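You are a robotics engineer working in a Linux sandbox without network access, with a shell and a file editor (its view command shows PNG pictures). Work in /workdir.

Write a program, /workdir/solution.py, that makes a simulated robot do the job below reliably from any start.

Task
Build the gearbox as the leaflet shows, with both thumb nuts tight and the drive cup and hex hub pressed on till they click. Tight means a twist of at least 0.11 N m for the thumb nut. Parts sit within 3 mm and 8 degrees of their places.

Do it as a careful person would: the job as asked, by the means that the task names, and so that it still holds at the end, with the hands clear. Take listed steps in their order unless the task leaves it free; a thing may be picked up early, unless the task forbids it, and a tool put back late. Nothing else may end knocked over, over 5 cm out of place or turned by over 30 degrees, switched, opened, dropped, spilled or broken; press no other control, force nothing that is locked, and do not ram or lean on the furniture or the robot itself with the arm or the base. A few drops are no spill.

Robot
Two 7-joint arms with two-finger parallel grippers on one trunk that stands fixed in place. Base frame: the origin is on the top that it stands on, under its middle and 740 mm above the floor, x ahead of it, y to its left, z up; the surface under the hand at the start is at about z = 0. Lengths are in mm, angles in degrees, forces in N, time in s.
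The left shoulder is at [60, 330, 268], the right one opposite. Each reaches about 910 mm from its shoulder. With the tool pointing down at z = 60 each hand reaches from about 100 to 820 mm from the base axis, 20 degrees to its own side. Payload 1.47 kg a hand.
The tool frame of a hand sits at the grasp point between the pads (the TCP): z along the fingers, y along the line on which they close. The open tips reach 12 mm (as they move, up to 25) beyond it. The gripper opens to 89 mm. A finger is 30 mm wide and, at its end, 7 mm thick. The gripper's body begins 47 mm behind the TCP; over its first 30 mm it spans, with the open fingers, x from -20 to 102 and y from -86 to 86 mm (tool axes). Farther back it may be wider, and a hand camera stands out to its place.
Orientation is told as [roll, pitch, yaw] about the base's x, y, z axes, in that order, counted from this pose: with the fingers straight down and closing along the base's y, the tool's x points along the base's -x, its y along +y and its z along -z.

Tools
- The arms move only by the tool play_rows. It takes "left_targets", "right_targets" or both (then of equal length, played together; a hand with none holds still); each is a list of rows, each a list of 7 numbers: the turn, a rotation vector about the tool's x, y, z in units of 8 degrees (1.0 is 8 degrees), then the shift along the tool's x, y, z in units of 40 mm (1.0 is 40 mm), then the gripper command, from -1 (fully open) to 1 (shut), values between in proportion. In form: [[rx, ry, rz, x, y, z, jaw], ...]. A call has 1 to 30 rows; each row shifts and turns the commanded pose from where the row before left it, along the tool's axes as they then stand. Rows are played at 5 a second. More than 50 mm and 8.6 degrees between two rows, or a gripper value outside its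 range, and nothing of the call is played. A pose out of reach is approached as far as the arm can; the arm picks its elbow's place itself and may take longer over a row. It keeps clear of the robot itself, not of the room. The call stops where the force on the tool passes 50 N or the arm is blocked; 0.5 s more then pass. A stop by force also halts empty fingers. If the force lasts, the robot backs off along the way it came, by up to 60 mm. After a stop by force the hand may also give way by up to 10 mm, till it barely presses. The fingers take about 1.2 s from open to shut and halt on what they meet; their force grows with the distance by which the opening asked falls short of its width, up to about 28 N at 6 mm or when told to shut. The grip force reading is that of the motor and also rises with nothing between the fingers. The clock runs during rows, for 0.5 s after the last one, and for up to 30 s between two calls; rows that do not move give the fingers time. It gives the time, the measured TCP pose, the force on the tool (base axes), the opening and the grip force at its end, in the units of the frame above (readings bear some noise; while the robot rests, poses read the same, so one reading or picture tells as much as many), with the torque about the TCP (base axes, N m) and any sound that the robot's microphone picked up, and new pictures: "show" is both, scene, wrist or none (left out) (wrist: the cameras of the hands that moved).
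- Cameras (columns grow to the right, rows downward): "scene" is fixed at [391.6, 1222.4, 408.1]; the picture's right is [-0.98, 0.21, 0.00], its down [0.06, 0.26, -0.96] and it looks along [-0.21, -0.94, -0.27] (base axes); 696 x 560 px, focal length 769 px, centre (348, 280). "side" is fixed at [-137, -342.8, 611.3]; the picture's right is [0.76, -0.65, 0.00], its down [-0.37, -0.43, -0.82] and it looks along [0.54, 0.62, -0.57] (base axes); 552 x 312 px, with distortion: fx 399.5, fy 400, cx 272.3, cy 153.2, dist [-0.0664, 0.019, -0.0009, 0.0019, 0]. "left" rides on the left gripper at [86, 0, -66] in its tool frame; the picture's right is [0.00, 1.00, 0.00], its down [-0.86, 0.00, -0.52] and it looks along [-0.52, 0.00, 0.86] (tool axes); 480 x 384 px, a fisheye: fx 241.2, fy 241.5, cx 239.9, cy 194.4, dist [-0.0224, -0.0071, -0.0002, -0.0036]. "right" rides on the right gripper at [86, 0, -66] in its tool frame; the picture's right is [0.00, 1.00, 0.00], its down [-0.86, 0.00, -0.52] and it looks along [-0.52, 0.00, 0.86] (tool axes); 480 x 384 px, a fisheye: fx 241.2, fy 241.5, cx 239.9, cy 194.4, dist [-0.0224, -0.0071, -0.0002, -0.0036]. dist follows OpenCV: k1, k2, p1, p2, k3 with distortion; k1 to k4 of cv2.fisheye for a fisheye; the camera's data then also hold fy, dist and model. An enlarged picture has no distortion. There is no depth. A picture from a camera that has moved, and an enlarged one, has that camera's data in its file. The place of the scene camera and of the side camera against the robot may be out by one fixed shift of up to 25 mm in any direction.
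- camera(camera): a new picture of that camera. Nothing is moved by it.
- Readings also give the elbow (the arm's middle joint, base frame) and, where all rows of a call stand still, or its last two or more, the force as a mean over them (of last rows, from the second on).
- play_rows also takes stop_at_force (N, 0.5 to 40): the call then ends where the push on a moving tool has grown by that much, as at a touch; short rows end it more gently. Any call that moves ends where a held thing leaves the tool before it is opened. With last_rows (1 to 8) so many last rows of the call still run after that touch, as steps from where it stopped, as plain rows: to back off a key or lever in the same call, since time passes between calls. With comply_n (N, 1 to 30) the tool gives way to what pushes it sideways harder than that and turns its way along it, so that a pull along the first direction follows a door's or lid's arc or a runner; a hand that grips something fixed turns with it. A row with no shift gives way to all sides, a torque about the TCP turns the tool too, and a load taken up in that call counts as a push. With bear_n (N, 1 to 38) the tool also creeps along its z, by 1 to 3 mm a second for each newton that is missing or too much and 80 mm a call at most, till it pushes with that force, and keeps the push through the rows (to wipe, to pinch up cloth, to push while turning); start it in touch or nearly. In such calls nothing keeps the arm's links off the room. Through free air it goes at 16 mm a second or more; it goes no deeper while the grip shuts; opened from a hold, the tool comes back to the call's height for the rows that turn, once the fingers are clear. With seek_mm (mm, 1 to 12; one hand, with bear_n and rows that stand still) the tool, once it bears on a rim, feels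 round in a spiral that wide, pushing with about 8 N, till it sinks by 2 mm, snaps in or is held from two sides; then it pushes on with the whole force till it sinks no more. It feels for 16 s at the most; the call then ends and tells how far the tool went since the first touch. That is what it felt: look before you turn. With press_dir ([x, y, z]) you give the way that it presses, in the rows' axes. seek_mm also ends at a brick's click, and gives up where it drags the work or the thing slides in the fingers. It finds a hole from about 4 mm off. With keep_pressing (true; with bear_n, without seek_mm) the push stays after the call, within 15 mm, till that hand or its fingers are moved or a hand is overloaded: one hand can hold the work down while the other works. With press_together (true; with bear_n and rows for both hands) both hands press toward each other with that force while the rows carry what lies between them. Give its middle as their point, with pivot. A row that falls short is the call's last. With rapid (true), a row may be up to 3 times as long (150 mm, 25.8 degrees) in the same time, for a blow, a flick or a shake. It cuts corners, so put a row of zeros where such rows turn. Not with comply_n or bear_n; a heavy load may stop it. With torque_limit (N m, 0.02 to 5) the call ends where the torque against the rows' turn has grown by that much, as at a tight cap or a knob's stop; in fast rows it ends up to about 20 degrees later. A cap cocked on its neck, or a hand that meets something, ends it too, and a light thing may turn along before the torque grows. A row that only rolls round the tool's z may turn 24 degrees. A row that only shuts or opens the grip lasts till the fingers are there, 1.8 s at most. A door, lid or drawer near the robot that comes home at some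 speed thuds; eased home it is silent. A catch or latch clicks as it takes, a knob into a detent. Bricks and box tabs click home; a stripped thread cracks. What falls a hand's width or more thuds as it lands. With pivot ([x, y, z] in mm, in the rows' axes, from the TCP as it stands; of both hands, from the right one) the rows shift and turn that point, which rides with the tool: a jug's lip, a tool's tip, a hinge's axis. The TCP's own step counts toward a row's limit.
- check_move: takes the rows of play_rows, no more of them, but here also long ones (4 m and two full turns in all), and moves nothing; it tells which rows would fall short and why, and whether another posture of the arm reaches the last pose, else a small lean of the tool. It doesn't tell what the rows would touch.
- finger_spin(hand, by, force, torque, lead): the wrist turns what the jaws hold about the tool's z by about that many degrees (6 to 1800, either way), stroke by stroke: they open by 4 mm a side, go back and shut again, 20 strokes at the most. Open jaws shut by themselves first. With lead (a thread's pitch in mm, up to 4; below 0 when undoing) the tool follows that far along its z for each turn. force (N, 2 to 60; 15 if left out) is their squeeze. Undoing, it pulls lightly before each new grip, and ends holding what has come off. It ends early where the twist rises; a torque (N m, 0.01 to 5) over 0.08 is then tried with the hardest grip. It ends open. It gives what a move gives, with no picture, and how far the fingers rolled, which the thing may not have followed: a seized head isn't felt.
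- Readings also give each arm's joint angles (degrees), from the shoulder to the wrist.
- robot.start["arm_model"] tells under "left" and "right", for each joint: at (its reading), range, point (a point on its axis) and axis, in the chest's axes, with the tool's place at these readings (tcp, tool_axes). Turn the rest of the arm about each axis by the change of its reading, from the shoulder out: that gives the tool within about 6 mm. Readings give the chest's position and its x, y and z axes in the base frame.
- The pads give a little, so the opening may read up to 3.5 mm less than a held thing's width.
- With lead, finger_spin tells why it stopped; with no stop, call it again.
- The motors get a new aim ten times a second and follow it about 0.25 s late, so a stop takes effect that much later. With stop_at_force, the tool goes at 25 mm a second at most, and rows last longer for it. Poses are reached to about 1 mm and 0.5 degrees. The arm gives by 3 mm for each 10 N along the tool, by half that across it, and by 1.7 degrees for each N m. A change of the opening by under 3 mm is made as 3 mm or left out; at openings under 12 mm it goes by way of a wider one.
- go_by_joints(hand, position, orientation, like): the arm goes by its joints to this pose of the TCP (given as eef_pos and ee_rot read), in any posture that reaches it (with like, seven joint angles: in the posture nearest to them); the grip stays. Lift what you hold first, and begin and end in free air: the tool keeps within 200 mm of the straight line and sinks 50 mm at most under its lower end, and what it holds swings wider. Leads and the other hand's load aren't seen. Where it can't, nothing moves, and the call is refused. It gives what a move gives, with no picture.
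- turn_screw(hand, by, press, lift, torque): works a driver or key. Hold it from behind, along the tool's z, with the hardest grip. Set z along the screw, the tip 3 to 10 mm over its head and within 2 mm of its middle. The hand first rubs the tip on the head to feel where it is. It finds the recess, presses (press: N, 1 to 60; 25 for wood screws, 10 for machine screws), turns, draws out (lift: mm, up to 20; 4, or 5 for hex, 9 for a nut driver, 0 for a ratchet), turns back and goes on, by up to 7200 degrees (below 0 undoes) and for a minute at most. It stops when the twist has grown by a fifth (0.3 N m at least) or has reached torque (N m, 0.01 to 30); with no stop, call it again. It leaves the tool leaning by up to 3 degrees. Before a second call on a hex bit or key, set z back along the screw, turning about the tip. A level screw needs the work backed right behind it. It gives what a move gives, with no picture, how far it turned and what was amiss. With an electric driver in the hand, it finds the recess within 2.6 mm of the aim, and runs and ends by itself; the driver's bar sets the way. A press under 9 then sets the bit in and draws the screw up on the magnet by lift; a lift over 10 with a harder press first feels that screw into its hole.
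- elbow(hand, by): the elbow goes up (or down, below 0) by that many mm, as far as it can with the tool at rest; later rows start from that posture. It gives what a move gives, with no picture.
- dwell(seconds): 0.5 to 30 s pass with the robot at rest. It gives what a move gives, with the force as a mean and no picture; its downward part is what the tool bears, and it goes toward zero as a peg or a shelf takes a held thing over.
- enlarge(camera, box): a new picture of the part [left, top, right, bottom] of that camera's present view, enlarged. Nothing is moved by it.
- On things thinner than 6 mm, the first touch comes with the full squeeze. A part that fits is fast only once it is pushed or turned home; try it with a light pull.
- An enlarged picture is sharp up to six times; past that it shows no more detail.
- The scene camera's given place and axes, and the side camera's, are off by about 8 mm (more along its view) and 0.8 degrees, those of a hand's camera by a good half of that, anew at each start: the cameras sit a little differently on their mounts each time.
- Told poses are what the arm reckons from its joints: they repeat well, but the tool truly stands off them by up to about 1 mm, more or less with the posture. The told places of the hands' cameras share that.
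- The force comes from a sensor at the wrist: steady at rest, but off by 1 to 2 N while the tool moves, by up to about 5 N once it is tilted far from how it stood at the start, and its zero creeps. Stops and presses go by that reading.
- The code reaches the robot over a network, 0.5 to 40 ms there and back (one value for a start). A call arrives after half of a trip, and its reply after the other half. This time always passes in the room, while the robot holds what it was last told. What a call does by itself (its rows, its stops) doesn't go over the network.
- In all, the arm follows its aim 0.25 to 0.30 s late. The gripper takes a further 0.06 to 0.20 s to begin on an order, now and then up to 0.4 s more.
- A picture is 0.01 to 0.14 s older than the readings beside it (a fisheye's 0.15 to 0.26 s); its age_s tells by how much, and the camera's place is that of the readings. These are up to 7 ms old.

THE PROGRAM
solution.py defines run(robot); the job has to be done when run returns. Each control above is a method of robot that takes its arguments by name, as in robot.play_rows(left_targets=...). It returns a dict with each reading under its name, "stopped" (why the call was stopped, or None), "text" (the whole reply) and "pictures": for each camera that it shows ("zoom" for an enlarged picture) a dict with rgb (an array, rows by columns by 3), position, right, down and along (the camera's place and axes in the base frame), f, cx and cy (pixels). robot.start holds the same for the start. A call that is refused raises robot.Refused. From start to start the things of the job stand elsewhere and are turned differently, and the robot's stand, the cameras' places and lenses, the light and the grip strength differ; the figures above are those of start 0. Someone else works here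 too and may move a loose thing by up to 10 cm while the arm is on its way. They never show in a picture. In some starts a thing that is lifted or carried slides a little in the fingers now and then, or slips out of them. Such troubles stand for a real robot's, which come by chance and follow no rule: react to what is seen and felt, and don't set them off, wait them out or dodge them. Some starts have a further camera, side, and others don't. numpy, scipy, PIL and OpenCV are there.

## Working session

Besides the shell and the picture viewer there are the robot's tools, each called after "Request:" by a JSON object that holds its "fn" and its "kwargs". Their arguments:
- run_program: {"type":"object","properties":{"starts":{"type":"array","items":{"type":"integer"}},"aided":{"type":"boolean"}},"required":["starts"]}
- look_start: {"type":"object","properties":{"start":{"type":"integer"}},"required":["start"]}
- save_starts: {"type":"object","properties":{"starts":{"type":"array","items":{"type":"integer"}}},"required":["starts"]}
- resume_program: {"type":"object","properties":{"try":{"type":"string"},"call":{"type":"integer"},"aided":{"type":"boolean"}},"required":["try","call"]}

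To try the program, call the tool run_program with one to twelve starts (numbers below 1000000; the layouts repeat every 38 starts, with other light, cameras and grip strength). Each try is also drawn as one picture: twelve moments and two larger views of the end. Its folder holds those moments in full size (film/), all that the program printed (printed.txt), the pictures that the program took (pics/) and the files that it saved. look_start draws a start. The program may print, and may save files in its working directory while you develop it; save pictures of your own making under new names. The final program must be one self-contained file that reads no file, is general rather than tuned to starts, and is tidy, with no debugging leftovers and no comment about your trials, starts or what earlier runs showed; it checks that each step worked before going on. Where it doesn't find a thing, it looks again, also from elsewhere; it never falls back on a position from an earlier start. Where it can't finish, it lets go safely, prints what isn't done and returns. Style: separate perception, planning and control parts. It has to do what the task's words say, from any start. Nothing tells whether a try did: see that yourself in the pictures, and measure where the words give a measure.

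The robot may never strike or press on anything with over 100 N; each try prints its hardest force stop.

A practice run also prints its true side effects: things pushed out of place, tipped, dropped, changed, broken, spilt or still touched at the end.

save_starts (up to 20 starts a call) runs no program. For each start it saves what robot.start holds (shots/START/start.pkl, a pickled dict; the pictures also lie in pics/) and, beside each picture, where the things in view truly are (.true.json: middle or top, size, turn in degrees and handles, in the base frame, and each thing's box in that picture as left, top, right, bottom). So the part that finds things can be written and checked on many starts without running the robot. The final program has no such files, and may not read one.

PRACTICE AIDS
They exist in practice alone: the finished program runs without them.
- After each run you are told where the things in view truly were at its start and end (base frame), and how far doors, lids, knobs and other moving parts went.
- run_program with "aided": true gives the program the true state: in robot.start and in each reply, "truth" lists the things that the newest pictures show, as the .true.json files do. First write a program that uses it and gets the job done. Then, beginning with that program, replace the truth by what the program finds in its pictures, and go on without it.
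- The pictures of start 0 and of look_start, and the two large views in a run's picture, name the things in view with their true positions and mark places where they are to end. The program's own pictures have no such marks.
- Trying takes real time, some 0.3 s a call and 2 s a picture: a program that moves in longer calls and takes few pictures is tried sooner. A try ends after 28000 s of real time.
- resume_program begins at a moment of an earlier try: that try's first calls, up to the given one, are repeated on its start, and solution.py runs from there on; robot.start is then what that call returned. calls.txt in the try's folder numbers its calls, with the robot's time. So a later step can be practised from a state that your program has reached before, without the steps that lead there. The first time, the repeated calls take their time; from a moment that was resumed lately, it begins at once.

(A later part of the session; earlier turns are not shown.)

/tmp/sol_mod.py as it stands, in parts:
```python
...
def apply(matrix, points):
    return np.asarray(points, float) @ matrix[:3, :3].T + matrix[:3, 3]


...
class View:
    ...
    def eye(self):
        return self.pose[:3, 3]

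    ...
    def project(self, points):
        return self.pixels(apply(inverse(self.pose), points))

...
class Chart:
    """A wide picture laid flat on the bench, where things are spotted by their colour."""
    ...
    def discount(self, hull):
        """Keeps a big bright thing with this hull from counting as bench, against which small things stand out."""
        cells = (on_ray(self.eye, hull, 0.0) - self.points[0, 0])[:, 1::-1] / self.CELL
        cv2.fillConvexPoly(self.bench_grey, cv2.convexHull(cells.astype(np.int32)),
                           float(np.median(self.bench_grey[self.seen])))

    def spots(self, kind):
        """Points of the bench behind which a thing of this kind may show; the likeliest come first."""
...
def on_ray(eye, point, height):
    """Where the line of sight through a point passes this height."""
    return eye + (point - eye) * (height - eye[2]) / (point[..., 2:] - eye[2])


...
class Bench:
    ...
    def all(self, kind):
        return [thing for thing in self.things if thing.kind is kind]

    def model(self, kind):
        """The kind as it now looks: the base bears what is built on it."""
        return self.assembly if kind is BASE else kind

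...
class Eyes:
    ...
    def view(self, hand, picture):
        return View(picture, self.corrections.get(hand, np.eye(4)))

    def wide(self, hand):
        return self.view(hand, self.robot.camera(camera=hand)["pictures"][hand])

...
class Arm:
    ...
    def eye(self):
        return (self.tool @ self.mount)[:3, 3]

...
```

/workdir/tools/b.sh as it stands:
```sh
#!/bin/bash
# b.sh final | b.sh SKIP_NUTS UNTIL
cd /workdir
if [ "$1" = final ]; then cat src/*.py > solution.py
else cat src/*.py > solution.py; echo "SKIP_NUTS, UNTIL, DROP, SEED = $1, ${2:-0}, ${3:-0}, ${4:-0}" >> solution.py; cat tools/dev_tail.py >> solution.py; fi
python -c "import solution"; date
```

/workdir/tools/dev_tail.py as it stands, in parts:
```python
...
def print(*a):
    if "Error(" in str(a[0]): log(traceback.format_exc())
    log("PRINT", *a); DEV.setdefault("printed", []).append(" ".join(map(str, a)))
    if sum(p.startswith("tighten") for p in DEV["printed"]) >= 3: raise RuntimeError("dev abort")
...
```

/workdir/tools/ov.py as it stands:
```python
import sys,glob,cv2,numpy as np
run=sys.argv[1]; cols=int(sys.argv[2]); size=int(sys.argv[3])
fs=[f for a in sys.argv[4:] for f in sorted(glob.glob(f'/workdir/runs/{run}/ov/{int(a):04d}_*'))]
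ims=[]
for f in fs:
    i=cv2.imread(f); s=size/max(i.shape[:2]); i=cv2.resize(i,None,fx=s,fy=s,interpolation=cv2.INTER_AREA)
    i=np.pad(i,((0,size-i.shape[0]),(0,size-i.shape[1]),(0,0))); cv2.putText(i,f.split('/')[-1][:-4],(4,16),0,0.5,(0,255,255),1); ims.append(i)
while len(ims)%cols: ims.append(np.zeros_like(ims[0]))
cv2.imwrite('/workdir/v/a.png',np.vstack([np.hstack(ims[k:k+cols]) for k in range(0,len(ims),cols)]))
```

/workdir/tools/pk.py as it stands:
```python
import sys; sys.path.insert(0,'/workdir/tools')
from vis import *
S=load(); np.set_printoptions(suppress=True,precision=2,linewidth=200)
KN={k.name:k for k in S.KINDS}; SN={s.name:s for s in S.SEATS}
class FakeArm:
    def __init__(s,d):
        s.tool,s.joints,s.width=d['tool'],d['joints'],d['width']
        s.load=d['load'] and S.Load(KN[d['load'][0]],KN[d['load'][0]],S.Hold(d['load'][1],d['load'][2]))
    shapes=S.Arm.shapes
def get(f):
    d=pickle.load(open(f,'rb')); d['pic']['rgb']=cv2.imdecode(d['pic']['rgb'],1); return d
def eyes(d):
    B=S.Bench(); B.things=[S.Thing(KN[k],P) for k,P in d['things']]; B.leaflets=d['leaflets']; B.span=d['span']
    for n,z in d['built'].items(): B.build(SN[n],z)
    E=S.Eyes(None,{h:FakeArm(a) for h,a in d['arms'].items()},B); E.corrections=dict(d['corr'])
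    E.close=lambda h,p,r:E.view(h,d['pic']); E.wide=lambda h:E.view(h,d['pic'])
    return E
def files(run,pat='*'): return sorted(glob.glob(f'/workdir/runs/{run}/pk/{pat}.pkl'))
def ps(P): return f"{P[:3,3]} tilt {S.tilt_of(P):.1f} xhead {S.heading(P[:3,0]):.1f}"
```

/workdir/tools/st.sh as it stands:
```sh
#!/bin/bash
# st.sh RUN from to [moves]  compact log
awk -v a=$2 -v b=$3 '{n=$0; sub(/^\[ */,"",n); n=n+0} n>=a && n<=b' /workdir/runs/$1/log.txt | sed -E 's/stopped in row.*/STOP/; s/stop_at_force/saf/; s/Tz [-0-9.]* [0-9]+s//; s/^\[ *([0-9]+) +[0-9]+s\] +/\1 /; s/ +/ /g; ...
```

Request:
{"fn": "run_program", "kwargs": {"starts": [227,207,192,204]}}

```text
start 227: the program ran to its end; ended at 822 s after 521 calls; force stops 0; side effects: none; picture: runs/046_start227/film.png
truly, at the start (base frame, mm): gearbox base middle [160.0, -49.0, 27.0], turned -172.0 degrees; skate bearing middle [172.0, 242.0, 17.0], turned -98.0 degrees; skate bearing middle [166.0, 201.0, 17.0], turned -98.0 degrees; skate bearing middle [160.0, 159.0, 17.0], turned -98.0 degrees; skate bearing middle [213.0, 236.0, 17.0], turned -98.0 degrees; skate bearing middle [207.0, 195.0, 17.0], turned -98.0 degrees; skate bearing middle [202.0, 153.0, 17.0], turned -98.0 degrees; input gear middle [160.0, 63.0, 28.0], turned 11.0 degrees; cluster gear middle [383.0, -243.0, 21.0], turned 12.0 degrees; output gear middle [292.0, -210.0, 28.0], turned -103.0 degrees; gearbox cover middle [338.0, 190.0, 16.0], turned -8.0 degrees; thumb nut middle [94.0, 168.0, 7.0], turned -47.0 degrees; thumb nut middle [309.0, 72.0, 7.0], turned -91.0 degrees; drive cup middle [266.0, 0.0, 8.0], turned -9.0 degrees; hex hub middle [408.0, 12.0, 8.0], turned -145.0 degrees; leaflet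 middle [554.0, -81.0, 133.0], turned -89.0 degrees
truly, at the end (base frame, mm): gearbox base middle [341.0, -62.0, 27.0], turned 88.0 degrees; skate bearing middle [343.0, -34.0, 41.0], turned -2.0 degrees; skate bearing middle [340.0, -96.0, 41.0], turned -141.0 degrees; skate bearing middle [341.0, -66.0, 9.0], turned 169.0 degrees; skate bearing middle [341.0, -65.0, 41.0], turned -6.0 degrees; skate bearing middle [342.0, -34.0, 9.0], turned -178.0 degrees; skate bearing middle [340.0, -96.0, 9.0], turned 19.0 degrees; input gear middle [340.0, -96.0, 33.0], turned -52.0 degrees; cluster gear middle [341.0, -66.0, 26.0], turned 56.0 degrees; output gear middle [343.0, -34.0, 33.0], turned -148.0 degrees; gearbox cover middle [341.0, -62.0, 26.0], turned 88.0 degrees; thumb nut middle [344.0, 1.0, 54.0], turned 52.0 degrees; thumb nut middle [338.0, -125.0, 54.0], turned -172.0 degrees; drive cup middle [340.0, -96.0, 58.0], turned 135.0 degrees; hex hub middle [343.0, -34.0, 57.0], turned -150.0 degrees; shock body middle [250.0, 620.0, 75.0], turned -90.0 degrees
1142s 521 calls; 2 troubles; fit the output gear: the output gear is not where it was The gearbox is built.

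start 207: the program ran to its end; ended at 955 s after 567 calls; force stops 0; side effects: none; picture: runs/046_start207/film.png
truly, at the start (base frame, mm): gearbox base middle [405.0, -338.0, 27.0], turned 53.0 degrees; skate bearing middle [112.0, -98.0, 17.0], turned -77.0 degrees; skate bearing middle [121.0, -139.0, 17.0], turned -77.0 degrees; skate bearing middle [131.0, -180.0, 17.0], turned -77.0 degrees; skate bearing middle [153.0, -89.0, 17.0], turned -77.0 degrees; skate bearing middle [162.0, -130.0, 17.0], turned -77.0 degrees; skate bearing middle [172.0, -171.0, 17.0], turned -77.0 degrees; input gear middle [254.0, -304.0, 28.0], turned 176.0 degrees; cluster gear middle [371.0, -463.0, 21.0], turned 79.0 degrees; output gear middle [104.0, -519.0, 28.0], turned 2.0 degrees; gearbox cover middle [387.0, -152.0, 16.0], turned 60.0 degrees; thumb nut middle [190.0, -353.0, 7.0], turned 140.0 degrees; thumb nut middle [190.0, -242.0, 7.0], turned 142.0 degrees; drive cup middle [324.0, -542.0, 8.0], turned -3.0 degrees; hex hub middle [496.0, -501.0, 8.0], turned -55.0 degrees; leaflet middle [616.0, -236.0, 133.0], turned -90.0 degrees
truly, at the end (base frame, mm): gearbox base middle [277.0, -81.0, 27.0], turned 33.0 degrees; skate bearing middle [249.0, -99.0, 41.0], turned -57.0 degrees; skate bearing middle [275.0, -82.0, 41.0], turned -107.0 degrees; skate bearing middle [301.0, -65.0, 41.0], turned -106.0 degrees; skate bearing middle [248.0, -100.0, 9.0], turned -89.0 degrees; skate bearing middle [275.0, -82.0, 9.0], turned -131.0 degrees; skate bearing middle [301.0, -65.0, 9.0], turned -42.0 degrees; input gear middle [249.0, -99.0, 33.0], turned 176.0 degrees; cluster gear middle [275.0, -83.0, 26.0], turned 126.0 degrees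; output gear middle [301.0, -65.0, 33.0], turned -27.0 degrees; gearbox cover middle [278.0, -80.0, 26.0], turned 33.0 degrees; thumb nut middle [330.0, -46.0, 54.0], turned 60.0 degrees; thumb nut middle [225.0, -115.0, 54.0], turned 108.0 degrees; drive cup middle [249.0, -99.0, 58.0], turned -62.0 degrees; hex hub middle [301.0, -65.0, 57.0], turned -150.0 degrees; long spring middle [350.0, 495.0, 23.0], turned -90.0 degrees
1465s 567 calls; 6 troubles; fit the hex hub: the hex hub is not where it was The gearbox is built.

start 192: the program ran to its end; ended at 731 s after 478 calls; force stops 0; side effects: none; picture: runs/046_start192/film.png
truly, at the start (base frame, mm): gearbox base middle [245.0, -178.0, 27.0], turned 10.0 degrees; skate bearing middle [250.0, 100.0, 17.0], turned -107.0 degrees; skate bearing middle [238.0, 60.0, 17.0], turned -107.0 degrees; skate bearing middle [225.0, 20.0, 17.0], turned -107.0 degrees; skate bearing middle [290.0, 88.0, 17.0], turned -107.0 degrees; skate bearing middle [278.0, 48.0, 17.0], turned -107.0 degrees; skate bearing middle [266.0, 8.0, 17.0], turned -107.0 degrees; input gear middle [424.0, -233.0, 28.0], turned 73.0 degrees; cluster gear middle [347.0, -322.0, 21.0], turned -75.0 degrees; output gear middle [257.0, -439.0, 28.0], turned -58.0 degrees; gearbox cover middle [418.0, -75.0, 16.0], turned 61.0 degrees; thumb nut middle [351.0, -191.0, 7.0], turned 116.0 degrees; thumb nut middle [58.0, -203.0, 7.0], turned -35.0 degrees; drive cup middle [422.0, -332.0, 8.0], turned 79.0 degrees; hex hub middle [319.0, -498.0, 8.0], turned -85.0 degrees; leaflet middle [596.0, -270.0, 133.0], turned -90.0 degrees
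truly, at the end (base frame, mm): gearbox base middle [359.0, 17.0, 27.0], turned 61.0 degrees; skate bearing middle [373.0, 42.0, 41.0], turned -89.0 degrees; skate bearing middle [343.0, -12.0, 41.0], turned -119.0 degrees; skate bearing middle [358.0, 15.0, 41.0], turned -149.0 degrees; skate bearing middle [373.0, 42.0, 9.0], turned -59.0 degrees; skate bearing middle [342.0, -13.0, 9.0], turned -91.0 degrees; skate bearing middle [358.0, 15.0, 9.0], turned -59.0 degrees; input gear middle [343.0, -13.0, 33.0], turned 29.0 degrees; cluster gear middle [358.0, 15.0, 26.0], turned -119.0 degrees; output gear middle [373.0, 42.0, 33.0], turned -121.0 degrees; gearbox cover middle [359.0, 17.0, 26.0], turned 61.0 degrees; thumb nut middle [328.0, -38.0, 54.0], turned 97.0 degrees; thumb nut middle [389.0, 72.0, 54.0], turned -159.0 degrees; drive cup middle [343.0, -12.0, 58.0], turned 31.0 degrees; hex hub middle [373.0, 43.0, 57.0], turned -135.0 degrees; shock body middle [300.0, 470.0, 75.0], turned -90.0 degrees
1061s 478 calls; 0 troubles; The gearbox is built.

start 204: the program ran to its end; ended at 639 s after 414 calls; force stops 0; side effects: none; picture: runs/046_start204/film.png
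truly, at the start (base frame, mm): gearbox base middle [300.0, -243.0, 27.0], turned -98.0 degrees; skate bearing middle [231.0, -21.0, 17.0], turned -71.0 degrees; skate bearing middle [245.0, -61.0, 17.0], turned -71.0 degrees; skate bearing middle [258.0, -101.0, 17.0], turned -71.0 degrees; skate bearing middle [271.0, -8.0, 17.0], turned -71.0 degrees; skate bearing middle [284.0, -47.0, 17.0], turned -71.0 degrees; skate bearing middle [298.0, -87.0, 17.0], turned -71.0 degrees; input gear middle [409.0, -434.0, 28.0], turned -162.0 degrees; cluster gear middle [396.0, -518.0, 21.0], turned 17.0 degrees; output gear middle [209.0, -192.0, 28.0], turned -31.0 degrees; gearbox cover middle [420.0, -34.0, 16.0], turned 58.0 degrees; thumb nut middle [402.0, -308.0, 7.0], turned 39.0 degrees; thumb nut middle [480.0, -248.0, 7.0], turned 43.0 degrees; drive cup middle [384.0, -185.0, 8.0], turned -145.0 degrees; hex hub middle [441.0, -361.0, 8.0], turned 12.0 degrees; leaflet middle [622.0, -368.0, 133.0], turned -88.0 degrees
truly, at the end (base frame, mm): gearbox base middle [303.0, -242.0, 27.0], turned -97.0 degrees; skate bearing middle [304.0, -239.0, 41.0], turned -152.0 degrees; skate bearing middle [299.0, -270.0, 9.0], turned 170.0 degrees; skate bearing middle [307.0, -208.0, 9.0], turned -129.0 degrees; skate bearing middle [300.0, -270.0, 41.0], turned -56.0 degrees; skate bearing middle [307.0, -208.0, 41.0], turned -57.0 degrees; skate bearing middle [304.0, -239.0, 9.0], turned -70.0 degrees; input gear middle [307.0, -208.0, 33.0], turned -148.0 degrees; cluster gear middle [304.0, -239.0, 26.0], turned 53.0 degrees; output gear middle [299.0, -270.0, 33.0], turned 59.0 degrees; gearbox cover middle [303.0, -242.0, 26.0], turned -97.0 degrees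; thumb nut middle [311.0, -180.0, 54.0], turned -11.0 degrees; thumb nut middle [295.0, -305.0, 54.0], turned -67.0 degrees; drive cup middle [307.0, -208.0, 58.0], turned -2.0 degrees; hex hub middle [300.0, -270.0, 57.0], turned -90.0 degrees; long spring middle [350.0, 495.0, 23.0], turned -90.0 degrees
964s 414 calls; 0 troubles; The gearbox is built.
```

```bash
cd /workdir && for r in 227 207; do grep PRINT runs/046_start$r/log.txt | cut -c1-150; done
```

```text
[ 228   409s] PRINT fit the output gear: the fingers shut to 0.0 mm on the output gear
[ 236   417s] PRINT fit the output gear: the output gear is not where it was
[ 521  1142s] PRINT The gearbox is built.
[ 419   977s] PRINT fit the hex hub: the hex hub is not where it was
[ 442  1053s] PRINT fit the hex hub: the hex hub is not where it was
[ 478  1176s] PRINT fit the hex hub: the hex hub is not where it was
[ 486  1209s] PRINT fit the hex hub: the hex hub is not where it was
[ 499  1244s] PRINT fit the hex hub: the hex hub is not where it was
[ 528  1350s] PRINT fit the hex hub: the hex hub is not where it was
[ 567  1465s] PRINT The gearbox is built.
```

Request:
{"fn": "run_program", "kwargs": {"starts": [210,195,214,197]}}

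```text
start 210: the program ran to its end; ended at 744 s after 499 calls; force stops 0; side effects: none; picture: runs/047_start210/film.png
truly, at the start (base frame, mm): gearbox base middle [336.0, 351.0, 27.0], turned -3.0 degrees; skate bearing middle [254.0, 181.0, 17.0], turned -85.0 degrees; skate bearing middle [258.0, 139.0, 17.0], turned -85.0 degrees; skate bearing middle [261.0, 97.0, 17.0], turned -85.0 degrees; skate bearing middle [296.0, 184.0, 17.0], turned -85.0 degrees; skate bearing middle [300.0, 142.0, 17.0], turned -85.0 degrees; skate bearing middle [303.0, 101.0, 17.0], turned -85.0 degrees; input gear middle [455.0, -86.0, 28.0], turned 90.0 degrees; cluster gear middle [208.0, -313.0, 21.0], turned -141.0 degrees; output gear middle [426.0, -223.0, 28.0], turned 147.0 degrees; gearbox cover middle [422.0, 222.0, 16.0], turned -13.0 degrees; thumb nut middle [324.0, -60.0, 7.0], turned -43.0 degrees; thumb nut middle [442.0, 3.0, 7.0], turned -168.0 degrees; drive cup middle [371.0, -53.0, 8.0], turned -161.0 degrees; hex hub middle [80.0, -63.0, 8.0], turned 96.0 degrees; leaflet middle [624.0, 32.0, 133.0], turned -88.0 degrees
truly, at the end (base frame, mm): gearbox base middle [323.0, 22.0, 27.0], turned -1.0 degrees; skate bearing middle [352.0, 21.0, 41.0], turned -69.0 degrees; skate bearing middle [289.0, 22.0, 41.0], turned -149.0 degrees; skate bearing middle [320.0, 22.0, 9.0], turned -38.0 degrees; skate bearing middle [320.0, 22.0, 41.0], turned -90.0 degrees; skate bearing middle [352.0, 22.0, 9.0], turned -97.0 degrees; skate bearing middle [289.0, 22.0, 9.0], turned -82.0 degrees; input gear middle [289.0, 22.0, 33.0], turned 150.0 degrees; cluster gear middle [320.0, 22.0, 26.0], turned -151.0 degrees; output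 gear middle [352.0, 21.0, 33.0], turned 148.0 degrees; gearbox cover middle [324.0, 22.0, 26.0], turned -1.0 degrees; thumb nut middle [260.0, 23.0, 54.0], turned -47.0 degrees; thumb nut middle [386.0, 21.0, 54.0], turned -174.0 degrees; drive cup middle [289.0, 22.0, 58.0], turned 31.0 degrees; hex hub middle [352.0, 21.0, 57.0], turned 180.0 degrees; rod end middle [360.0, 480.0, 27.0], turned -90.0 degrees
1173s 499 calls; 4 troubles; the cluster gear did not go in The gearbox is built.

start 195: the program ran to its end; ended at 706 s after 458 calls; force stops 0; side effects: none; picture: runs/047_start195/film.png
truly, at the start (base frame, mm): gearbox base middle [383.0, -478.0, 27.0], turned -107.0 degrees; skate bearing middle [211.0, 82.0, 17.0], turned -115.0 degrees; skate bearing middle [193.0, 44.0, 17.0], turned -115.0 degrees; skate bearing middle [175.0, 6.0, 17.0], turned -115.0 degrees; skate bearing middle [249.0, 64.0, 17.0], turned -115.0 degrees; skate bearing middle [231.0, 26.0, 17.0], turned -115.0 degrees; skate bearing middle [213.0, -12.0, 17.0], turned -115.0 degrees; input gear middle [148.0, -399.0, 28.0], turned 12.0 degrees; cluster gear middle [390.0, -180.0, 21.0], turned -96.0 degrees; output gear middle [221.0, -151.0, 28.0], turned -91.0 degrees; gearbox cover middle [380.0, -80.0, 16.0], turned -162.0 degrees; thumb nut middle [332.0, -347.0, 7.0], turned -133.0 degrees; thumb nut middle [168.0, -92.0, 7.0], turned 127.0 degrees; drive cup middle [486.0, -287.0, 8.0], turned 176.0 degrees; hex hub middle [465.0, -223.0, 8.0], turned 132.0 degrees; leaflet middle [619.0, -220.0, 133.0], turned -90.0 degrees
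truly, at the end (base frame, mm): gearbox base middle [370.0, 19.0, 27.0], turned 29.0 degrees; skate bearing middle [341.0, 2.0, 41.0], turned -121.0 degrees; skate bearing middle [368.0, 18.0, 41.0], turned -148.0 degrees; skate bearing middle [395.0, 32.0, 41.0], turned -40.0 degrees; skate bearing middle [340.0, 3.0, 9.0], turned -59.0 degrees; skate bearing middle [367.0, 18.0, 9.0], turned -60.0 degrees; skate bearing middle [395.0, 32.0, 9.0], turned -60.0 degrees; input gear middle [341.0, 3.0, 33.0], turned 56.0 degrees; cluster gear middle [368.0, 18.0, 26.0], turned -127.0 degrees; output gear middle [395.0, 32.0, 33.0], turned -166.0 degrees; gearbox cover middle [371.0, 19.0, 26.0], turned 29.0 degrees; thumb nut middle [426.0, 50.0, 54.0], turned -138.0 degrees; thumb nut middle [315.0, -11.0, 54.0], turned 31.0 degrees; drive cup middle [341.0, 2.0, 58.0], turned 22.0 degrees; hex hub middle [396.0, 32.0, 57.0], turned -60.0 degrees; shock body middle [300.0, 470.0, 75.0], turned -90.0 degrees
1177s 458 calls; 1 troubles; the drive cup did not go in The gearbox is built.

start 214: the program ran to its end; ended at 675 s after 440 calls; force stops 0; side effects: none; picture: runs/047_start214/film.png
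truly, at the start (base frame, mm): gearbox base middle [368.0, 247.0, 27.0], turned 157.0 degrees; skate bearing middle [165.0, 561.0, 17.0], turned -90.0 degrees; skate bearing middle [165.0, 519.0, 17.0], turned -90.0 degrees; skate bearing middle [165.0, 477.0, 17.0], turned -90.0 degrees; skate bearing middle [207.0, 561.0, 17.0], turned -90.0 degrees; skate bearing middle [207.0, 519.0, 17.0], turned -90.0 degrees; skate bearing middle [207.0, 477.0, 17.0], turned -90.0 degrees; input gear middle [127.0, 136.0, 28.0], turned 141.0 degrees; cluster gear middle [250.0, 329.0, 21.0], turned 77.0 degrees; output gear middle [145.0, 36.0, 28.0], turned 65.0 degrees; gearbox cover middle [398.0, 543.0, 16.0], turned -98.0 degrees; thumb nut middle [354.0, 333.0, 7.0], turned 82.0 degrees; thumb nut middle [342.0, 152.0, 7.0], turned 19.0 degrees; drive cup middle [391.0, 64.0, 8.0], turned -173.0 degrees; hex hub middle [321.0, 401.0, 8.0], turned 46.0 degrees; short spring middle [265.0, 780.0, 9.0], turned -90.0 degrees
truly, at the end (base frame, mm): gearbox base middle [372.0, 240.0, 27.0], turned 158.0 degrees; skate bearing middle [347.0, 250.0, 41.0], turned -49.0 degrees; skate bearing middle [404.0, 226.0, 41.0], turned 158.0 degrees; skate bearing middle [375.0, 238.0, 9.0], turned -119.0 degrees; skate bearing middle [376.0, 238.0, 41.0], turned -108.0 degrees; skate bearing middle [346.0, 250.0, 9.0], turned -60.0 degrees; skate bearing middle [404.0, 226.0, 9.0], turned -175.0 degrees; input gear middle [404.0, 226.0, 33.0], turned 128.0 degrees; cluster gear middle [375.0, 238.0, 26.0], turned 43.0 degrees; output gear middle [346.0, 250.0, 33.0], turned 6.0 degrees; gearbox cover middle [373.0, 239.0, 26.0], turned 158.0 degrees; thumb nut middle [431.0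, 216.0, 54.0], turned 78.0 degrees; thumb nut middle [314.0, 263.0, 54.0], turned 29.0 degrees; drive cup middle [405.0, 226.0, 58.0], turned 73.0 degrees; hex hub middle [346.0, 250.0, 57.0], turned -75.0 degrees; filament spool middle [584.0, -332.0, 96.0], turned 50.0 degrees
1048s 440 calls; 3 troubles; fit the hex hub: the hex hub left the fingers The gearbox is built.

start 197: the program ran to its end; ended at 757 s after 479 calls; force stops 0; side effects: none; picture: runs/047_start197/film.png
truly, at the start (base frame, mm): gearbox base middle [356.0, -307.0, 27.0], turned 104.0 degrees; skate bearing middle [142.0, -40.0, 17.0], turned -73.0 degrees; skate bearing middle [154.0, -80.0, 17.0], turned -73.0 degrees; skate bearing middle [167.0, -120.0, 17.0], turned -73.0 degrees; skate bearing middle [182.0, -28.0, 17.0], turned -73.0 degrees; skate bearing middle [195.0, -68.0, 17.0], turned -73.0 degrees; skate bearing middle [207.0, -108.0, 17.0], turned -73.0 degrees; input gear middle [328.0, -425.0, 28.0], turned -98.0 degrees; cluster gear middle [361.0, -565.0, 21.0], turned 35.0 degrees; output gear middle [173.0, -286.0, 28.0], turned 143.0 degrees; gearbox cover middle [407.0, -141.0, 16.0], turned -88.0 degrees; thumb nut middle [154.0, -443.0, 7.0], turned -107.0 degrees; thumb nut middle [229.0, -235.0, 7.0], turned -4.0 degrees; drive cup middle [277.0, -230.0, 8.0], turned 147.0 degrees; hex hub middle [138.0, -587.0, 8.0], turned -120.0 degrees; rod end middle [360.0, 180.0, 27.0], turned -90.0 degrees
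truly, at the end (base frame, mm): gearbox base middle [351.0, -308.0, 27.0], turned 105.0 degrees; skate bearing middle [345.0, -281.0, 41.0], turned -15.0 degrees; skate bearing middle [361.0, -341.0, 41.0], turned 135.0 degrees; skate bearing middle [352.0, -312.0, 9.0], turned 135.0 degrees; skate bearing middle [352.0, -311.0, 41.0], turned 3.0 degrees; skate bearing middle [345.0, -281.0, 9.0], turned -143.0 degrees; skate bearing middle [360.0, -341.0, 9.0], turned -72.0 degrees; input gear middle [361.0, -341.0, 33.0], turned -97.0 degrees; cluster gear middle [352.0, -311.0, 26.0], turned 6.0 degrees; output gear middle [345.0, -281.0, 33.0], turned -70.0 degrees; gearbox cover middle [352.0, -308.0, 26.0], turned 105.0 degrees; thumb nut middle [335.0, -247.0, 54.0], turned -82.0 degrees; thumb nut middle [367.0, -369.0, 54.0], turned -39.0 degrees; drive cup middle [361.0, -341.0, 58.0], turned 75.0 degrees; hex hub middle [345.0, -281.0, 57.0], turned -75.0 degrees; long spring middle [350.0, 495.0, 23.0], turned -90.0 degrees
1161s 479 calls; 3 troubles; fit the output gear: the output gear left the fingers The gearbox is built.
```

```bash
cd /workdir && for r in 210 195 214 197; do grep PRINT runs/047_start$r/log.txt | cut -c1-150; done; grep "hex hub" runs/046_start207/log.txt | grep -v " - cpu" | sed -E 's/^\[ *([0-9]+) +[0-9]+s\] +/\1 /; s/ +/ /g; s/\[ /[/g' | cut -c1-130
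```

```text
[ 182   358s] PRINT fit the cluster gear: the fingers shut to 0.0 mm on the cluster gear
[ 194   383s] PRINT fit the cluster gear: the cluster gear is not where it was
[ 214   425s] PRINT the cluster gear did not go in
[ 240   487s] PRINT the cluster gear did not go in
[ 499  1173s] PRINT The gearbox is built.
[ 372   889s] PRINT the drive cup did not go in
[ 458  1177s] PRINT The gearbox is built.
[ 143   277s] PRINT fit the cluster gear: the fingers shut to 0.0 mm on the cluster gear
[ 151   289s] PRINT fit the cluster gear: the cluster gear is not where it was
[ 390   916s] PRINT fit the hex hub: the hex hub left the fingers
[ 440  1048s] PRINT The gearbox is built.
[ 170   325s] PRINT fit the output gear: the fingers shut to 0.0 mm on the output gear
[ 178   338s] PRINT fit the output gear: the output gear is not where it was
[ 185   353s] PRINT fit the output gear: the output gear left the fingers
[ 479  1161s] PRINT The gearbox is built.
53 identify hex hub r [259.3 -318.4] 0.53 [266.2 -313.2 7.9] t84.2 h-179.6 cpu 1
55 identify hex hub r [193.3 -256.3] 0.44 [194.9 -246.9 -0. ] t0.1 h40.1 cpu 1
56 identify hex hub r [-12.4 -64.2] 0.42 [-32.5 -49.3 7.9] t88.0 h-35.7 cpu 1
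410 STEP fit the hex hub
414 measure hex hub r 0.13 [272.3 -311.5 7.9] t88.0 h180.0 moved [6.2 1.7 0. ]
419 PRINT fit the hex hub: the hex hub is not where it was
432 identify hex hub r [275.5 -117.1] 0.46 [269.9 -143.3 7.4] t69.7 h90.0 cpu 8
437 measure hex hub r 0.11 [267.3 -124.7 50.9] t88.0 h85.3 moved [-2.6 18.6 43.5]
442 PRINT fit the hex hub: the hex hub is not where it was
461 identify hex hub r [301. -66.5] 0.51 [311.2 -70.7 59.6] t81.7 h110.0 cpu 5
462 identify hex hub r [240.9 -132.8] 0.44 [244.8 -143. 17.9] t87.9 h91.4 cpu 6
464 identify hex hub r [287.5 -115.3] 0.46 [289.2 -119.9 7.9] t70.8 h103.5 cpu 3
473 measure hex hub l 0.09 [303.8 -78.4 60.9] t88.1 h114.0 moved [-7.4 -7.6 1.3]
475 identify hex hub l [310.1 -95.6] 0.54 [299.2 -93.4 7.9] t88.0 h-0.2 cpu 2
478 PRINT fit the hex hub: the hex hub is not where it was
481 measure hex hub l 0.28 [304.2 -92.7 7.9] t88.0 h3.4 moved [5. 0.7 0. ]
483 identify hex hub l [267.8 -21.7] 0.46 [346.1 -53.2 68.6] t178.0 h165.2 cpu 1
486 PRINT fit the hex hub: the hex hub is not where it was
494 measure hex hub r 0.07 [331.2 -48.4 67. ] t180.0 h-57.4 moved [-14.8 4.9 -1.5]
499 PRINT fit the hex hub: the hex hub is not where it was
519 identify hex hub r [301. -66.5] 0.58 [295. -68.4 55.9] t27.7 h-161.5 cpu 8
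523 measure hex hub r 0.20 [287.7 -70.7 44.6] t0.0 h-120.4 moved [-7.3 -2.4 -11.3]
528 PRINT fit the hex hub: the hex hub is not where it was
532 identify hex hub r [477.4 -478.6] 0.66 [498.9 -487.9 8. ] t88.0 h-143.0 cpu 1
536 measure hex hub r 0.77 [505.4 -494.9 7.8] t87.8 h-146.0 moved [6.5 -7. -0.2]
537 measure hex hub r 0.75 [505.4 -494.9 7.8] t87.9 h-145.9 moved [-0. 0.1 0. ]
537 close_on the hex hub right [485.1 -508.6 32. ] lean 43 cost 1.9
544 load hex hub 0.74 raw/used [0.5 -1.1 0.4] [0.4 -0.7 0.4] 0.5
548 lower hex hub True foot 50.2
552 seated hex hub 50.16 0.73 [0.3 -0.1 50.2] t0.4
552 DONE fit the hex hub
552 STEP press the hex hub home
564 seated hex hub 44.25 0.53 [0.1 0.1 44.3] t0.3
564 DONE press the hex hub home
```

```bash
cd /workdir && bash tools/st.sh 046_start207 40 100 | grep -v "bearing\|calibration\|measure" | cut -c1-110 | head -40; python tools/ov.py 046_start207 4 330 53 55 56 432 461 475 519 532
```

```text
40 identify hex hub r [396.2 -119.1] 0.17 - cpu 1
41 identify hex hub r [380.5 -148.4] 0.18 - cpu 1
42 identify hex hub r [364.9 -177.7] 0.19 - cpu 1
43 identify hex hub r [423.5 -158.1] 0.28 - cpu 1
53 identify hex hub r [259.3 -318.4] 0.53 [266.2 -313.2 7.9] t84.2 h-179.6 cpu 1
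54 identify hex hub r [123.4 -528. ] 0.28 - cpu 0
55 identify hex hub r [193.3 -256.3] 0.44 [194.9 -246.9 -0. ] t0.1 h40.1 cpu 1
56 identify hex hub r [-12.4 -64.2] 0.42 [-32.5 -49.3 7.9] t88.0 h-35.7 cpu 1
56 DONE find the kit
56 STEP bring the base within both hands' reach
60 close_on the base right [412.4 -328.4 24.1] lean 0 cost 0.7
93 DONE bring the base within both hands' reach
```

View /workdir/v/a.png

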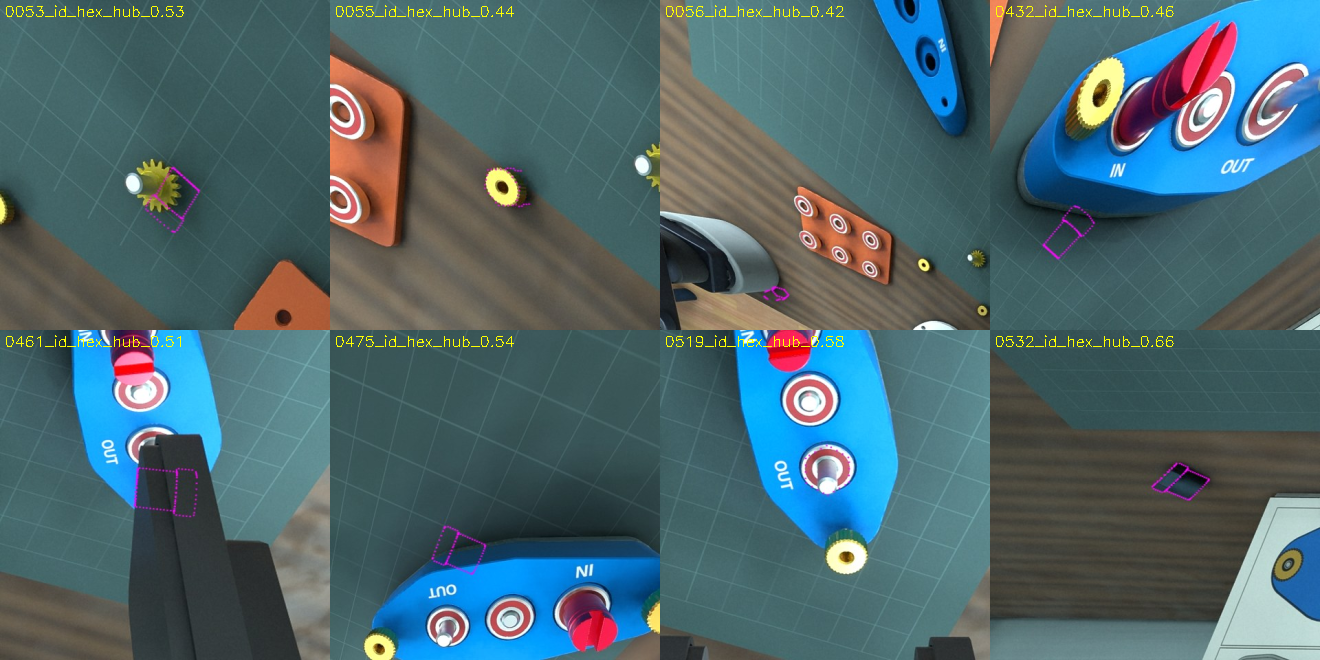

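```bash
cd /workdir && bash tools/b.sh final && cat > /tmp/rank.py <<'EOF'
import sys; sys.path.insert(0,'/workdir/tools')
from pk import *
for f in files('046_start207','*wide'):
    d=get(f); E=eyes(d); ch=S.Chart(E.wide(d['hand']))
    for t in E.bench.all(S.BASE)+E.bench.all(S.COVER): ch.discount(S.apply(t.pose,E.bench.model(t.kind).plain.hull))
    sp=ch.spots(S.HUB); g=S.on_ray(ch.eye,np.array([496,-501,8.]),0); dd=np.linalg.norm(sp-g,axis=1)
    px=ch.view.project(g)
    print(f[-14:],ch.eye.round(0),len(sp),'rank',dd.argmin(),'d %.0f'%dd.min(),px.round(0))
EOF
python /tmp/rank.py; bash tools/st.sh 047_start210 170 262 1 | cut -c1-130 | grep -v "go_by\|identify.* - "
```

```text
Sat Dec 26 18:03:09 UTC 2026
/0009_wide.pkl [487. 289. 436.] 57 rank 28 d 318 [493. 120.]
/0010_wide.pkl [ 487. -290.  436.] 89 rank 47 d 10 [353.  69.]
/0011_wide.pkl [487. 289. 436.] 56 rank 27 d 318 [493. 120.]
/0013_wide.pkl [ 487. -290.  436.] 88 rank 44 d 10 [353.  69.]
/0028_wide.pkl [ 487. -291.  429.] 88 rank 54 d 11 [355.  70.]
/0029_wide.pkl [ 487. -291.  429.] 82 rank 45 d 11 [355.  70.]
/0052_wide.pkl [ 300. -373.  336.] 49 rank 4 d 12 [391.  41.]
/0415_wide.pkl [ 353. -314.  154.] 57 rank 8 d 234 [443. -23.]
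/0422_wide.pkl [ 401. -316.  241.] 63 rank 42 d 15 [408.  12.]
/0429_wide.pkl [ 195. -210.  189.] 63 rank 0 d 23 [305. 334.]
/0438_wide.pkl [272. -70. 171.] 90 rank 59 d 17 [357. 360.]
/0445_wide.pkl [246.  17. 240.] 82 rank 0 d 62 [304. 342.]
/0452_wide.pkl [ 381. -172.  189.] 58 rank 5 d 252 [445. -21.]
/0460_wide.pkl [  76. -199.  335.] 91 rank 16 d 23 [ 56. 229.]
/0474_wide.pkl [ 312. -139.  202.] 72 rank 64 d 400 [ 232. -103.]
/0482_wide.pkl [462. -98. 133.] 44 rank 4 d 245 [524. 111.]
/0495_wide.pkl [364. -76. 249.] 76 rank 43 d 378 [187. 487.]
/0503_wide.pkl [373.  93. 241.] 83 rank 14 d 116 [328. 340.]
/0510_wide.pkl [ 436. -131.  190.] 71 rank 70 d 420 [414. -46.]
/0518_wide.pkl [ 151. -122.  335.] 80 rank 1 d 23 [ 29. 193.]
/0524_wide.pkl [ 197. -101.  230.] 72 rank 61 d 108 [ -4. 209.]
/0531_wide.pkl [140. -68. 240.] 86 rank 0 d 25 [ 48. 277.]
170 measure base r 0.70 [318.5 21.5 0.1] t0.1 h-1.2 moved [-0.6 -0.2 0.2]
171 play_ r 15 {'saf': 4.0} [287.1 21.4 79.3] [-0.3 -0.1 0. ] w 8.2 F [0.2 0.5 -0.2] 
172 play_ r 6 {'saf': 4.0} [287.4 21.8 69.9] [-0.3 -0.1 0. ] w 8.2 F [0.1 0.3 0.1] 
172 lower input gear True foot 5.6
173 play_ r 1 [287.5 21.9 69.9] [-0.5 0.4 0. ] w 15.6 F [-0.3 0.4 0. ] 
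174 play_ r 6 [287. 21.3 144.7] [-0.5 0.4 0. ] w 15.6 F [-0.1 0.2 -0.3] 
175 measure base r 0.66 [318.4 21.6 0.1] t0.1 h-1.2 moved [-0. 0.1 0. ]
176 seated input gear 5.24 0.74 [-0.1 -0.7 5.2] t0.2
176 DONE fit the input gear
176 STEP fit the cluster gear
177 play_ r 1 [287. 21.3 144.6] [-0.5 0.4 0. ] w 19.5 F [-0.1 0. -0.1] 
180 measure cluster gear r 0.67 [207.3 -313. -0.1] t0.3 h-40.4 moved [0.4 -2.7 -0. ]
180 close_on the cluster gear right [212.3 -311.9 57.9] lean 15 cost 1.6
181 play_ r 17 {'saf': 5} [212.2 -312. 58.7] [-0.2 -14.8 -164.7] w 19.5 F [0.3 0.4 0. ] 
182 play_ r 1 [212.2 -312. 58.7] [-0.2 -14.8 -164.7] w 0.0 F [0.1 0.5 0.1] 
182 PRINT fit the cluster gear: the fingers shut to 0.0 mm on the cluster gear
183 play_ r 1 [212.2 -312.1 58.7] [-0.2 -14.7 -164.7] w 16.0 F [0.1 0.4 0. ] 
184 play_ r 6 [212. -311.7 133.9] [-0.2 -14.7 -164.7] w 16.0 F [0.1 0.3 -0.3] 
185 play_ l 1 [225.3 616. 349.6] [-0.2 0. -120.1] w 19.9 F [-0.1 -0.3 0.1] 
188 play_ l 2 [225.8 615.6 398.9] [-0.2 0. -120.1] w 19.9 F [-0.3 -0.3 0. ] 
192 measure cluster gear l 0.04 [197.6 -320.7 -0. ] t0.0 h-132.6 moved [-9.8 -7.7 0.1]
194 identify cluster gear l [272.3 -301.1] 0.60 [282. -299.3 1.6] t26.0 h-168.3 cpu 1
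194 PRINT fit the cluster gear: the cluster gear is not where it was
195 play_ r 1 [225.2 -616.1 350.4] [0.1 0.1 120.1] w 19.9 F [0.2 0.3 -0.3] 
196 play_ l 3 [285.1 -268.4 179.1] [0. -14.8 -149.9] w 19.9 F [-0.1 -0.2 -0.1] 
202 measure cluster gear r 0.59 [277.9 -300.8 2. ] t26.3 h-169.1 moved [-4. -1.5 0.5]
202 close_on the cluster gear right [264.4 -303.4 53.2] lean 4 cost 1.2
203 play_ r 17 {'saf': 5} [264. -303.6 52.9] [0.1 -3.9 -168.9] w 19.9 F [-0.2 0.4 -0.3] 
204 play_ r 1 [263.9 -303.7 52.8] [0. -3.4 -168.9] w 8.2 F [-0.2 0.7 0.1] 
205 play_ r 6 [264.6 -303.1 128.1] [0. -3.4 -168.9] w 8.2 F [0. 0.2 -0.7] 
208 load cluster gear 0.60 raw/used [-1.9 0.6 1. ] [-0.6 0.4 -0.3] 0.6
209 measure base r 0.70 [318.1 21.2 -0.3] t0.2 h-1.4 moved [-0.3 -0.3 -0.4]
210 play_ r 3 [322.7 13. 135.7] [0.5 -30. 120. ] w 8.2 F [0.1 0.4 -0.1] 
211 play_ r 15 {'saf': 4.0} [322.3 13.1 66.6] [0.5 -30. 119.9] w 8.2 F [0. 0.6 -0.3] 
212 play_ r 6 {'saf': 4.0} [323.3 13.5 63.4] [0.5 -30. 119.8] w 8.2 F [0.1 0.7 -0.1] STOP
213 play_ r 4 {'saf': 6.0} [322.9 13.2 63.4] [0.4 -29.8 120. ] w 8.2 F [0.1 0. 0.4] STOP
214 play_ r 4 {'saf': 8.0} [323.2 13.2 63.3] [0.5 -30.1 120.1] w 8.2 F [-0.2 0.1 0.6] STOP
214 lower cluster gear False foot 12.1
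214 PRINT the cluster gear did not go in
215 play_ r 6 [322.9 12.9 134.9] [0.4 -29.5 120.1] w 8.2 F [-0.1 0.6 -0.3] 
218 load cluster gear 0.56 raw/used [-1.8 0.5 1.4] [-0.4 0.4 -0.1] 0.8
219 measure base r 0.72 [318.6 21.3 0. ] t0.2 h-1.5 moved [0.4 0. 0.3]
222 load cluster gear 0.57 raw/used [-1.3 0.3 1.1] [-0.2 0.2 -0. ] 0.2
223 measure base r 0.70 [318.8 21. 0. ] t0.2 h-1.5 moved [0.2 -0.3 0. ]
224 play_ r 3 [327. 27.1 135.4] [-0.3 -29.7 -149.7] w 8.2 F [0.4 0.4 -1. ] 
225 play_ r 15 {'saf': 4.0} [327.1 26.7 65.8] [-0.3 -29.8 -149.8] w 8.2 F [0.5 0.6 -0.6] 
226 play_ r 5 {'saf': 4.0} [327. 26.8 63.7] [-0.3 -29.8 -149.8] w 8.2 F [0.6 0.4 0.4] STOP
227 play_ r 4 {'saf': 6.0} [327. 26.9 63.6] [-0.2 -29.8 -149.8] w 8.2 F [0.9 0.4 0.2] STOP
228 play_ r 4 {'saf': 8.0} [326.8 27. 63.6] [-0.1 -29.6 -149.8] w 8.2 F [0.5 0.3 0. ] STOP
229 play_ r 1 [329.2 26.8 65.6] [-0.1 -29.5 -149.8] w 8.2 F [0.4 0.8 -0.8] 
230 play_ r 6 {'saf': 4.0} [329.5 26.9 63.6] [-0.1 -29.6 -149.8] w 8.2 F [0.7 0.5 0.3] STOP
231 play_ r 4 {'saf': 6.0} [329.5 26.8 63.6] [-0.1 -29.6 -149.8] w 8.2 F [0.6 0.4 0. ] STOP
232 play_ r 1 [326.5 27.9 65.4] [-0.1 -29.5 -149.3] w 8.2 F [0.5 0.5 -0.9] 
233 play_ r 6 {'saf': 4.0} [326.8 28.2 63.4] [-0.1 -29.6 -149.3] w 8.2 F [0.9 0.4 0. ] STOP
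234 play_ r 4 {'saf': 6.0} [326.9 27.9 63.3] [-0.6 -29.5 -149.6] w 8.2 F [0.5 0.3 0.4] STOP
235 play_ r 1 [325.9 27.7 65.4] [-0.1 -29.5 -149.8] w 8.2 F [0.3 0.4 -0.8] 
236 play_ r 6 {'saf': 4.0} [326.1 27.9 63.6] [-0.1 -29.6 -149.8] w 8.2 F [0.3 0.1 -0.1] STOP
237 play_ r 4 {'saf': 6.0} [326.3 27.9 63.6] [0. -29.6 -149.9] w 8.2 F [1. 0. 0.1] STOP
238 play_ r 1 [327.5 25.5 65.3] [-0.1 -29.6 -149.8] w 8.2 F [0.9 0.5 -0.9] 
239 play_ r 6 {'saf': 4.0} [327.5 26. 63.4] [-0.1 -29.6 -149.8] w 8.2 F [0.5 0.5 0.1] STOP
240 play_ r 4 {'saf': 6.0} [328.3 25.6 63.4] [-0.7 -29.6 -149. ] w 8.2 F [0.5 0.5 0.4] STOP
240 lower cluster gear False foot 12.5
240 PRINT the cluster gear did not go in
241 play_ r 6 [325.9 27.2 134.7] [-0.1 -29.8 -149.8] w 8.2 F [0.3 0.5 -1. ] 
244 load cluster gear 0.62 raw/used [-2.7 -0.1 2. ] [-0.8 -0.1 -0.1] 6.8
245 measure base r 0.73 [318.5 21.2 0.1] t0.1 h-1.4 moved [-0.3 0.3 0.1]
246 play_ r 3 [325.9 21.5 135.5] [-0.6 -23. -179.5] w 8.2 F [0.5 0.5 -0.4] 
247 play_ r 15 {'saf': 4.0} [326. 22.4 67.4] [-0.6 -23.1 -179.5] w 8.2 F [1. 0.8 -0.8] 
248 play_ r 5 {'saf': 4.0} [326.1 22.3 64.7] [-0.6 -23.1 -179.5] w 8.2 F [0.4 0.4 0.3] STOP
249 play_ r 5 {'saf': 6.0} [326.4 22.4 64.5] [-0.6 -23.1 -179.5] w 8.2 F [0.8 0.2 -0.5] STOP
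250 play_ r 4 {'saf': 8.0} [325.9 22.4 58.1] [-0.1 -22.9 -179.6] w 8.2 F [0.1 -0.3 2.8] 
250 lower cluster gear True foot 6.6
251 play_ r 1 [326.3 21.5 57.3] [-0.3 -22.4 -179.6] w 16.4 F [0.4 0.8 -0.1] 
252 play_ r 6 [325.4 21.6 131.6] [-0.3 -22.4 -179.6] w 16.4 F [0.2 0.4 -0.4] 
253 measure base r 0.68 [317. 21.5 0.2] t0.0 h-1.3 moved [-1.4 0.2 0.1]
254 seated cluster gear 5.47 0.60 [-0. 0.3 5.5] t0.2
254 DONE fit the cluster gear
254 STEP fit the output gear
255 play_ r 1 [325.4 21.6 132.5] [-0.3 -22.4 -179.6] w 19.5 F [0.4 0.5 -0.6] 
258 measure output gear r 0.74 [425.2 -223.1 -0.3] t0.2 h-13.6 moved [0.6 -9.9 -0.1]
259 measure output gear r 0.76 [425.2 -223.1 -0.3] t0.2 h-153.6 moved [-0.1 -0. 0. ]
259 close_on the output gear right [424.9 -223.2 64.5] lean 0 cost 0.3
260 play_ r 18 {'saf': 5} [425.5 -223.3 64.4] [-0.1 0.4 164.8] w 19.5 F [0.4 0.3 -0.1] 
261 play_ r 1 [425.4 -223.3 64.3] [-0.1 0.4 164.8] w 8.2 F [0.1 0.1 -0.1] 
262 play_ r 6 [424.7 -223.7 139.3] [-0.1 0.4 164.8] w 8.2 F [0.1 0.3 -0.6] 
```

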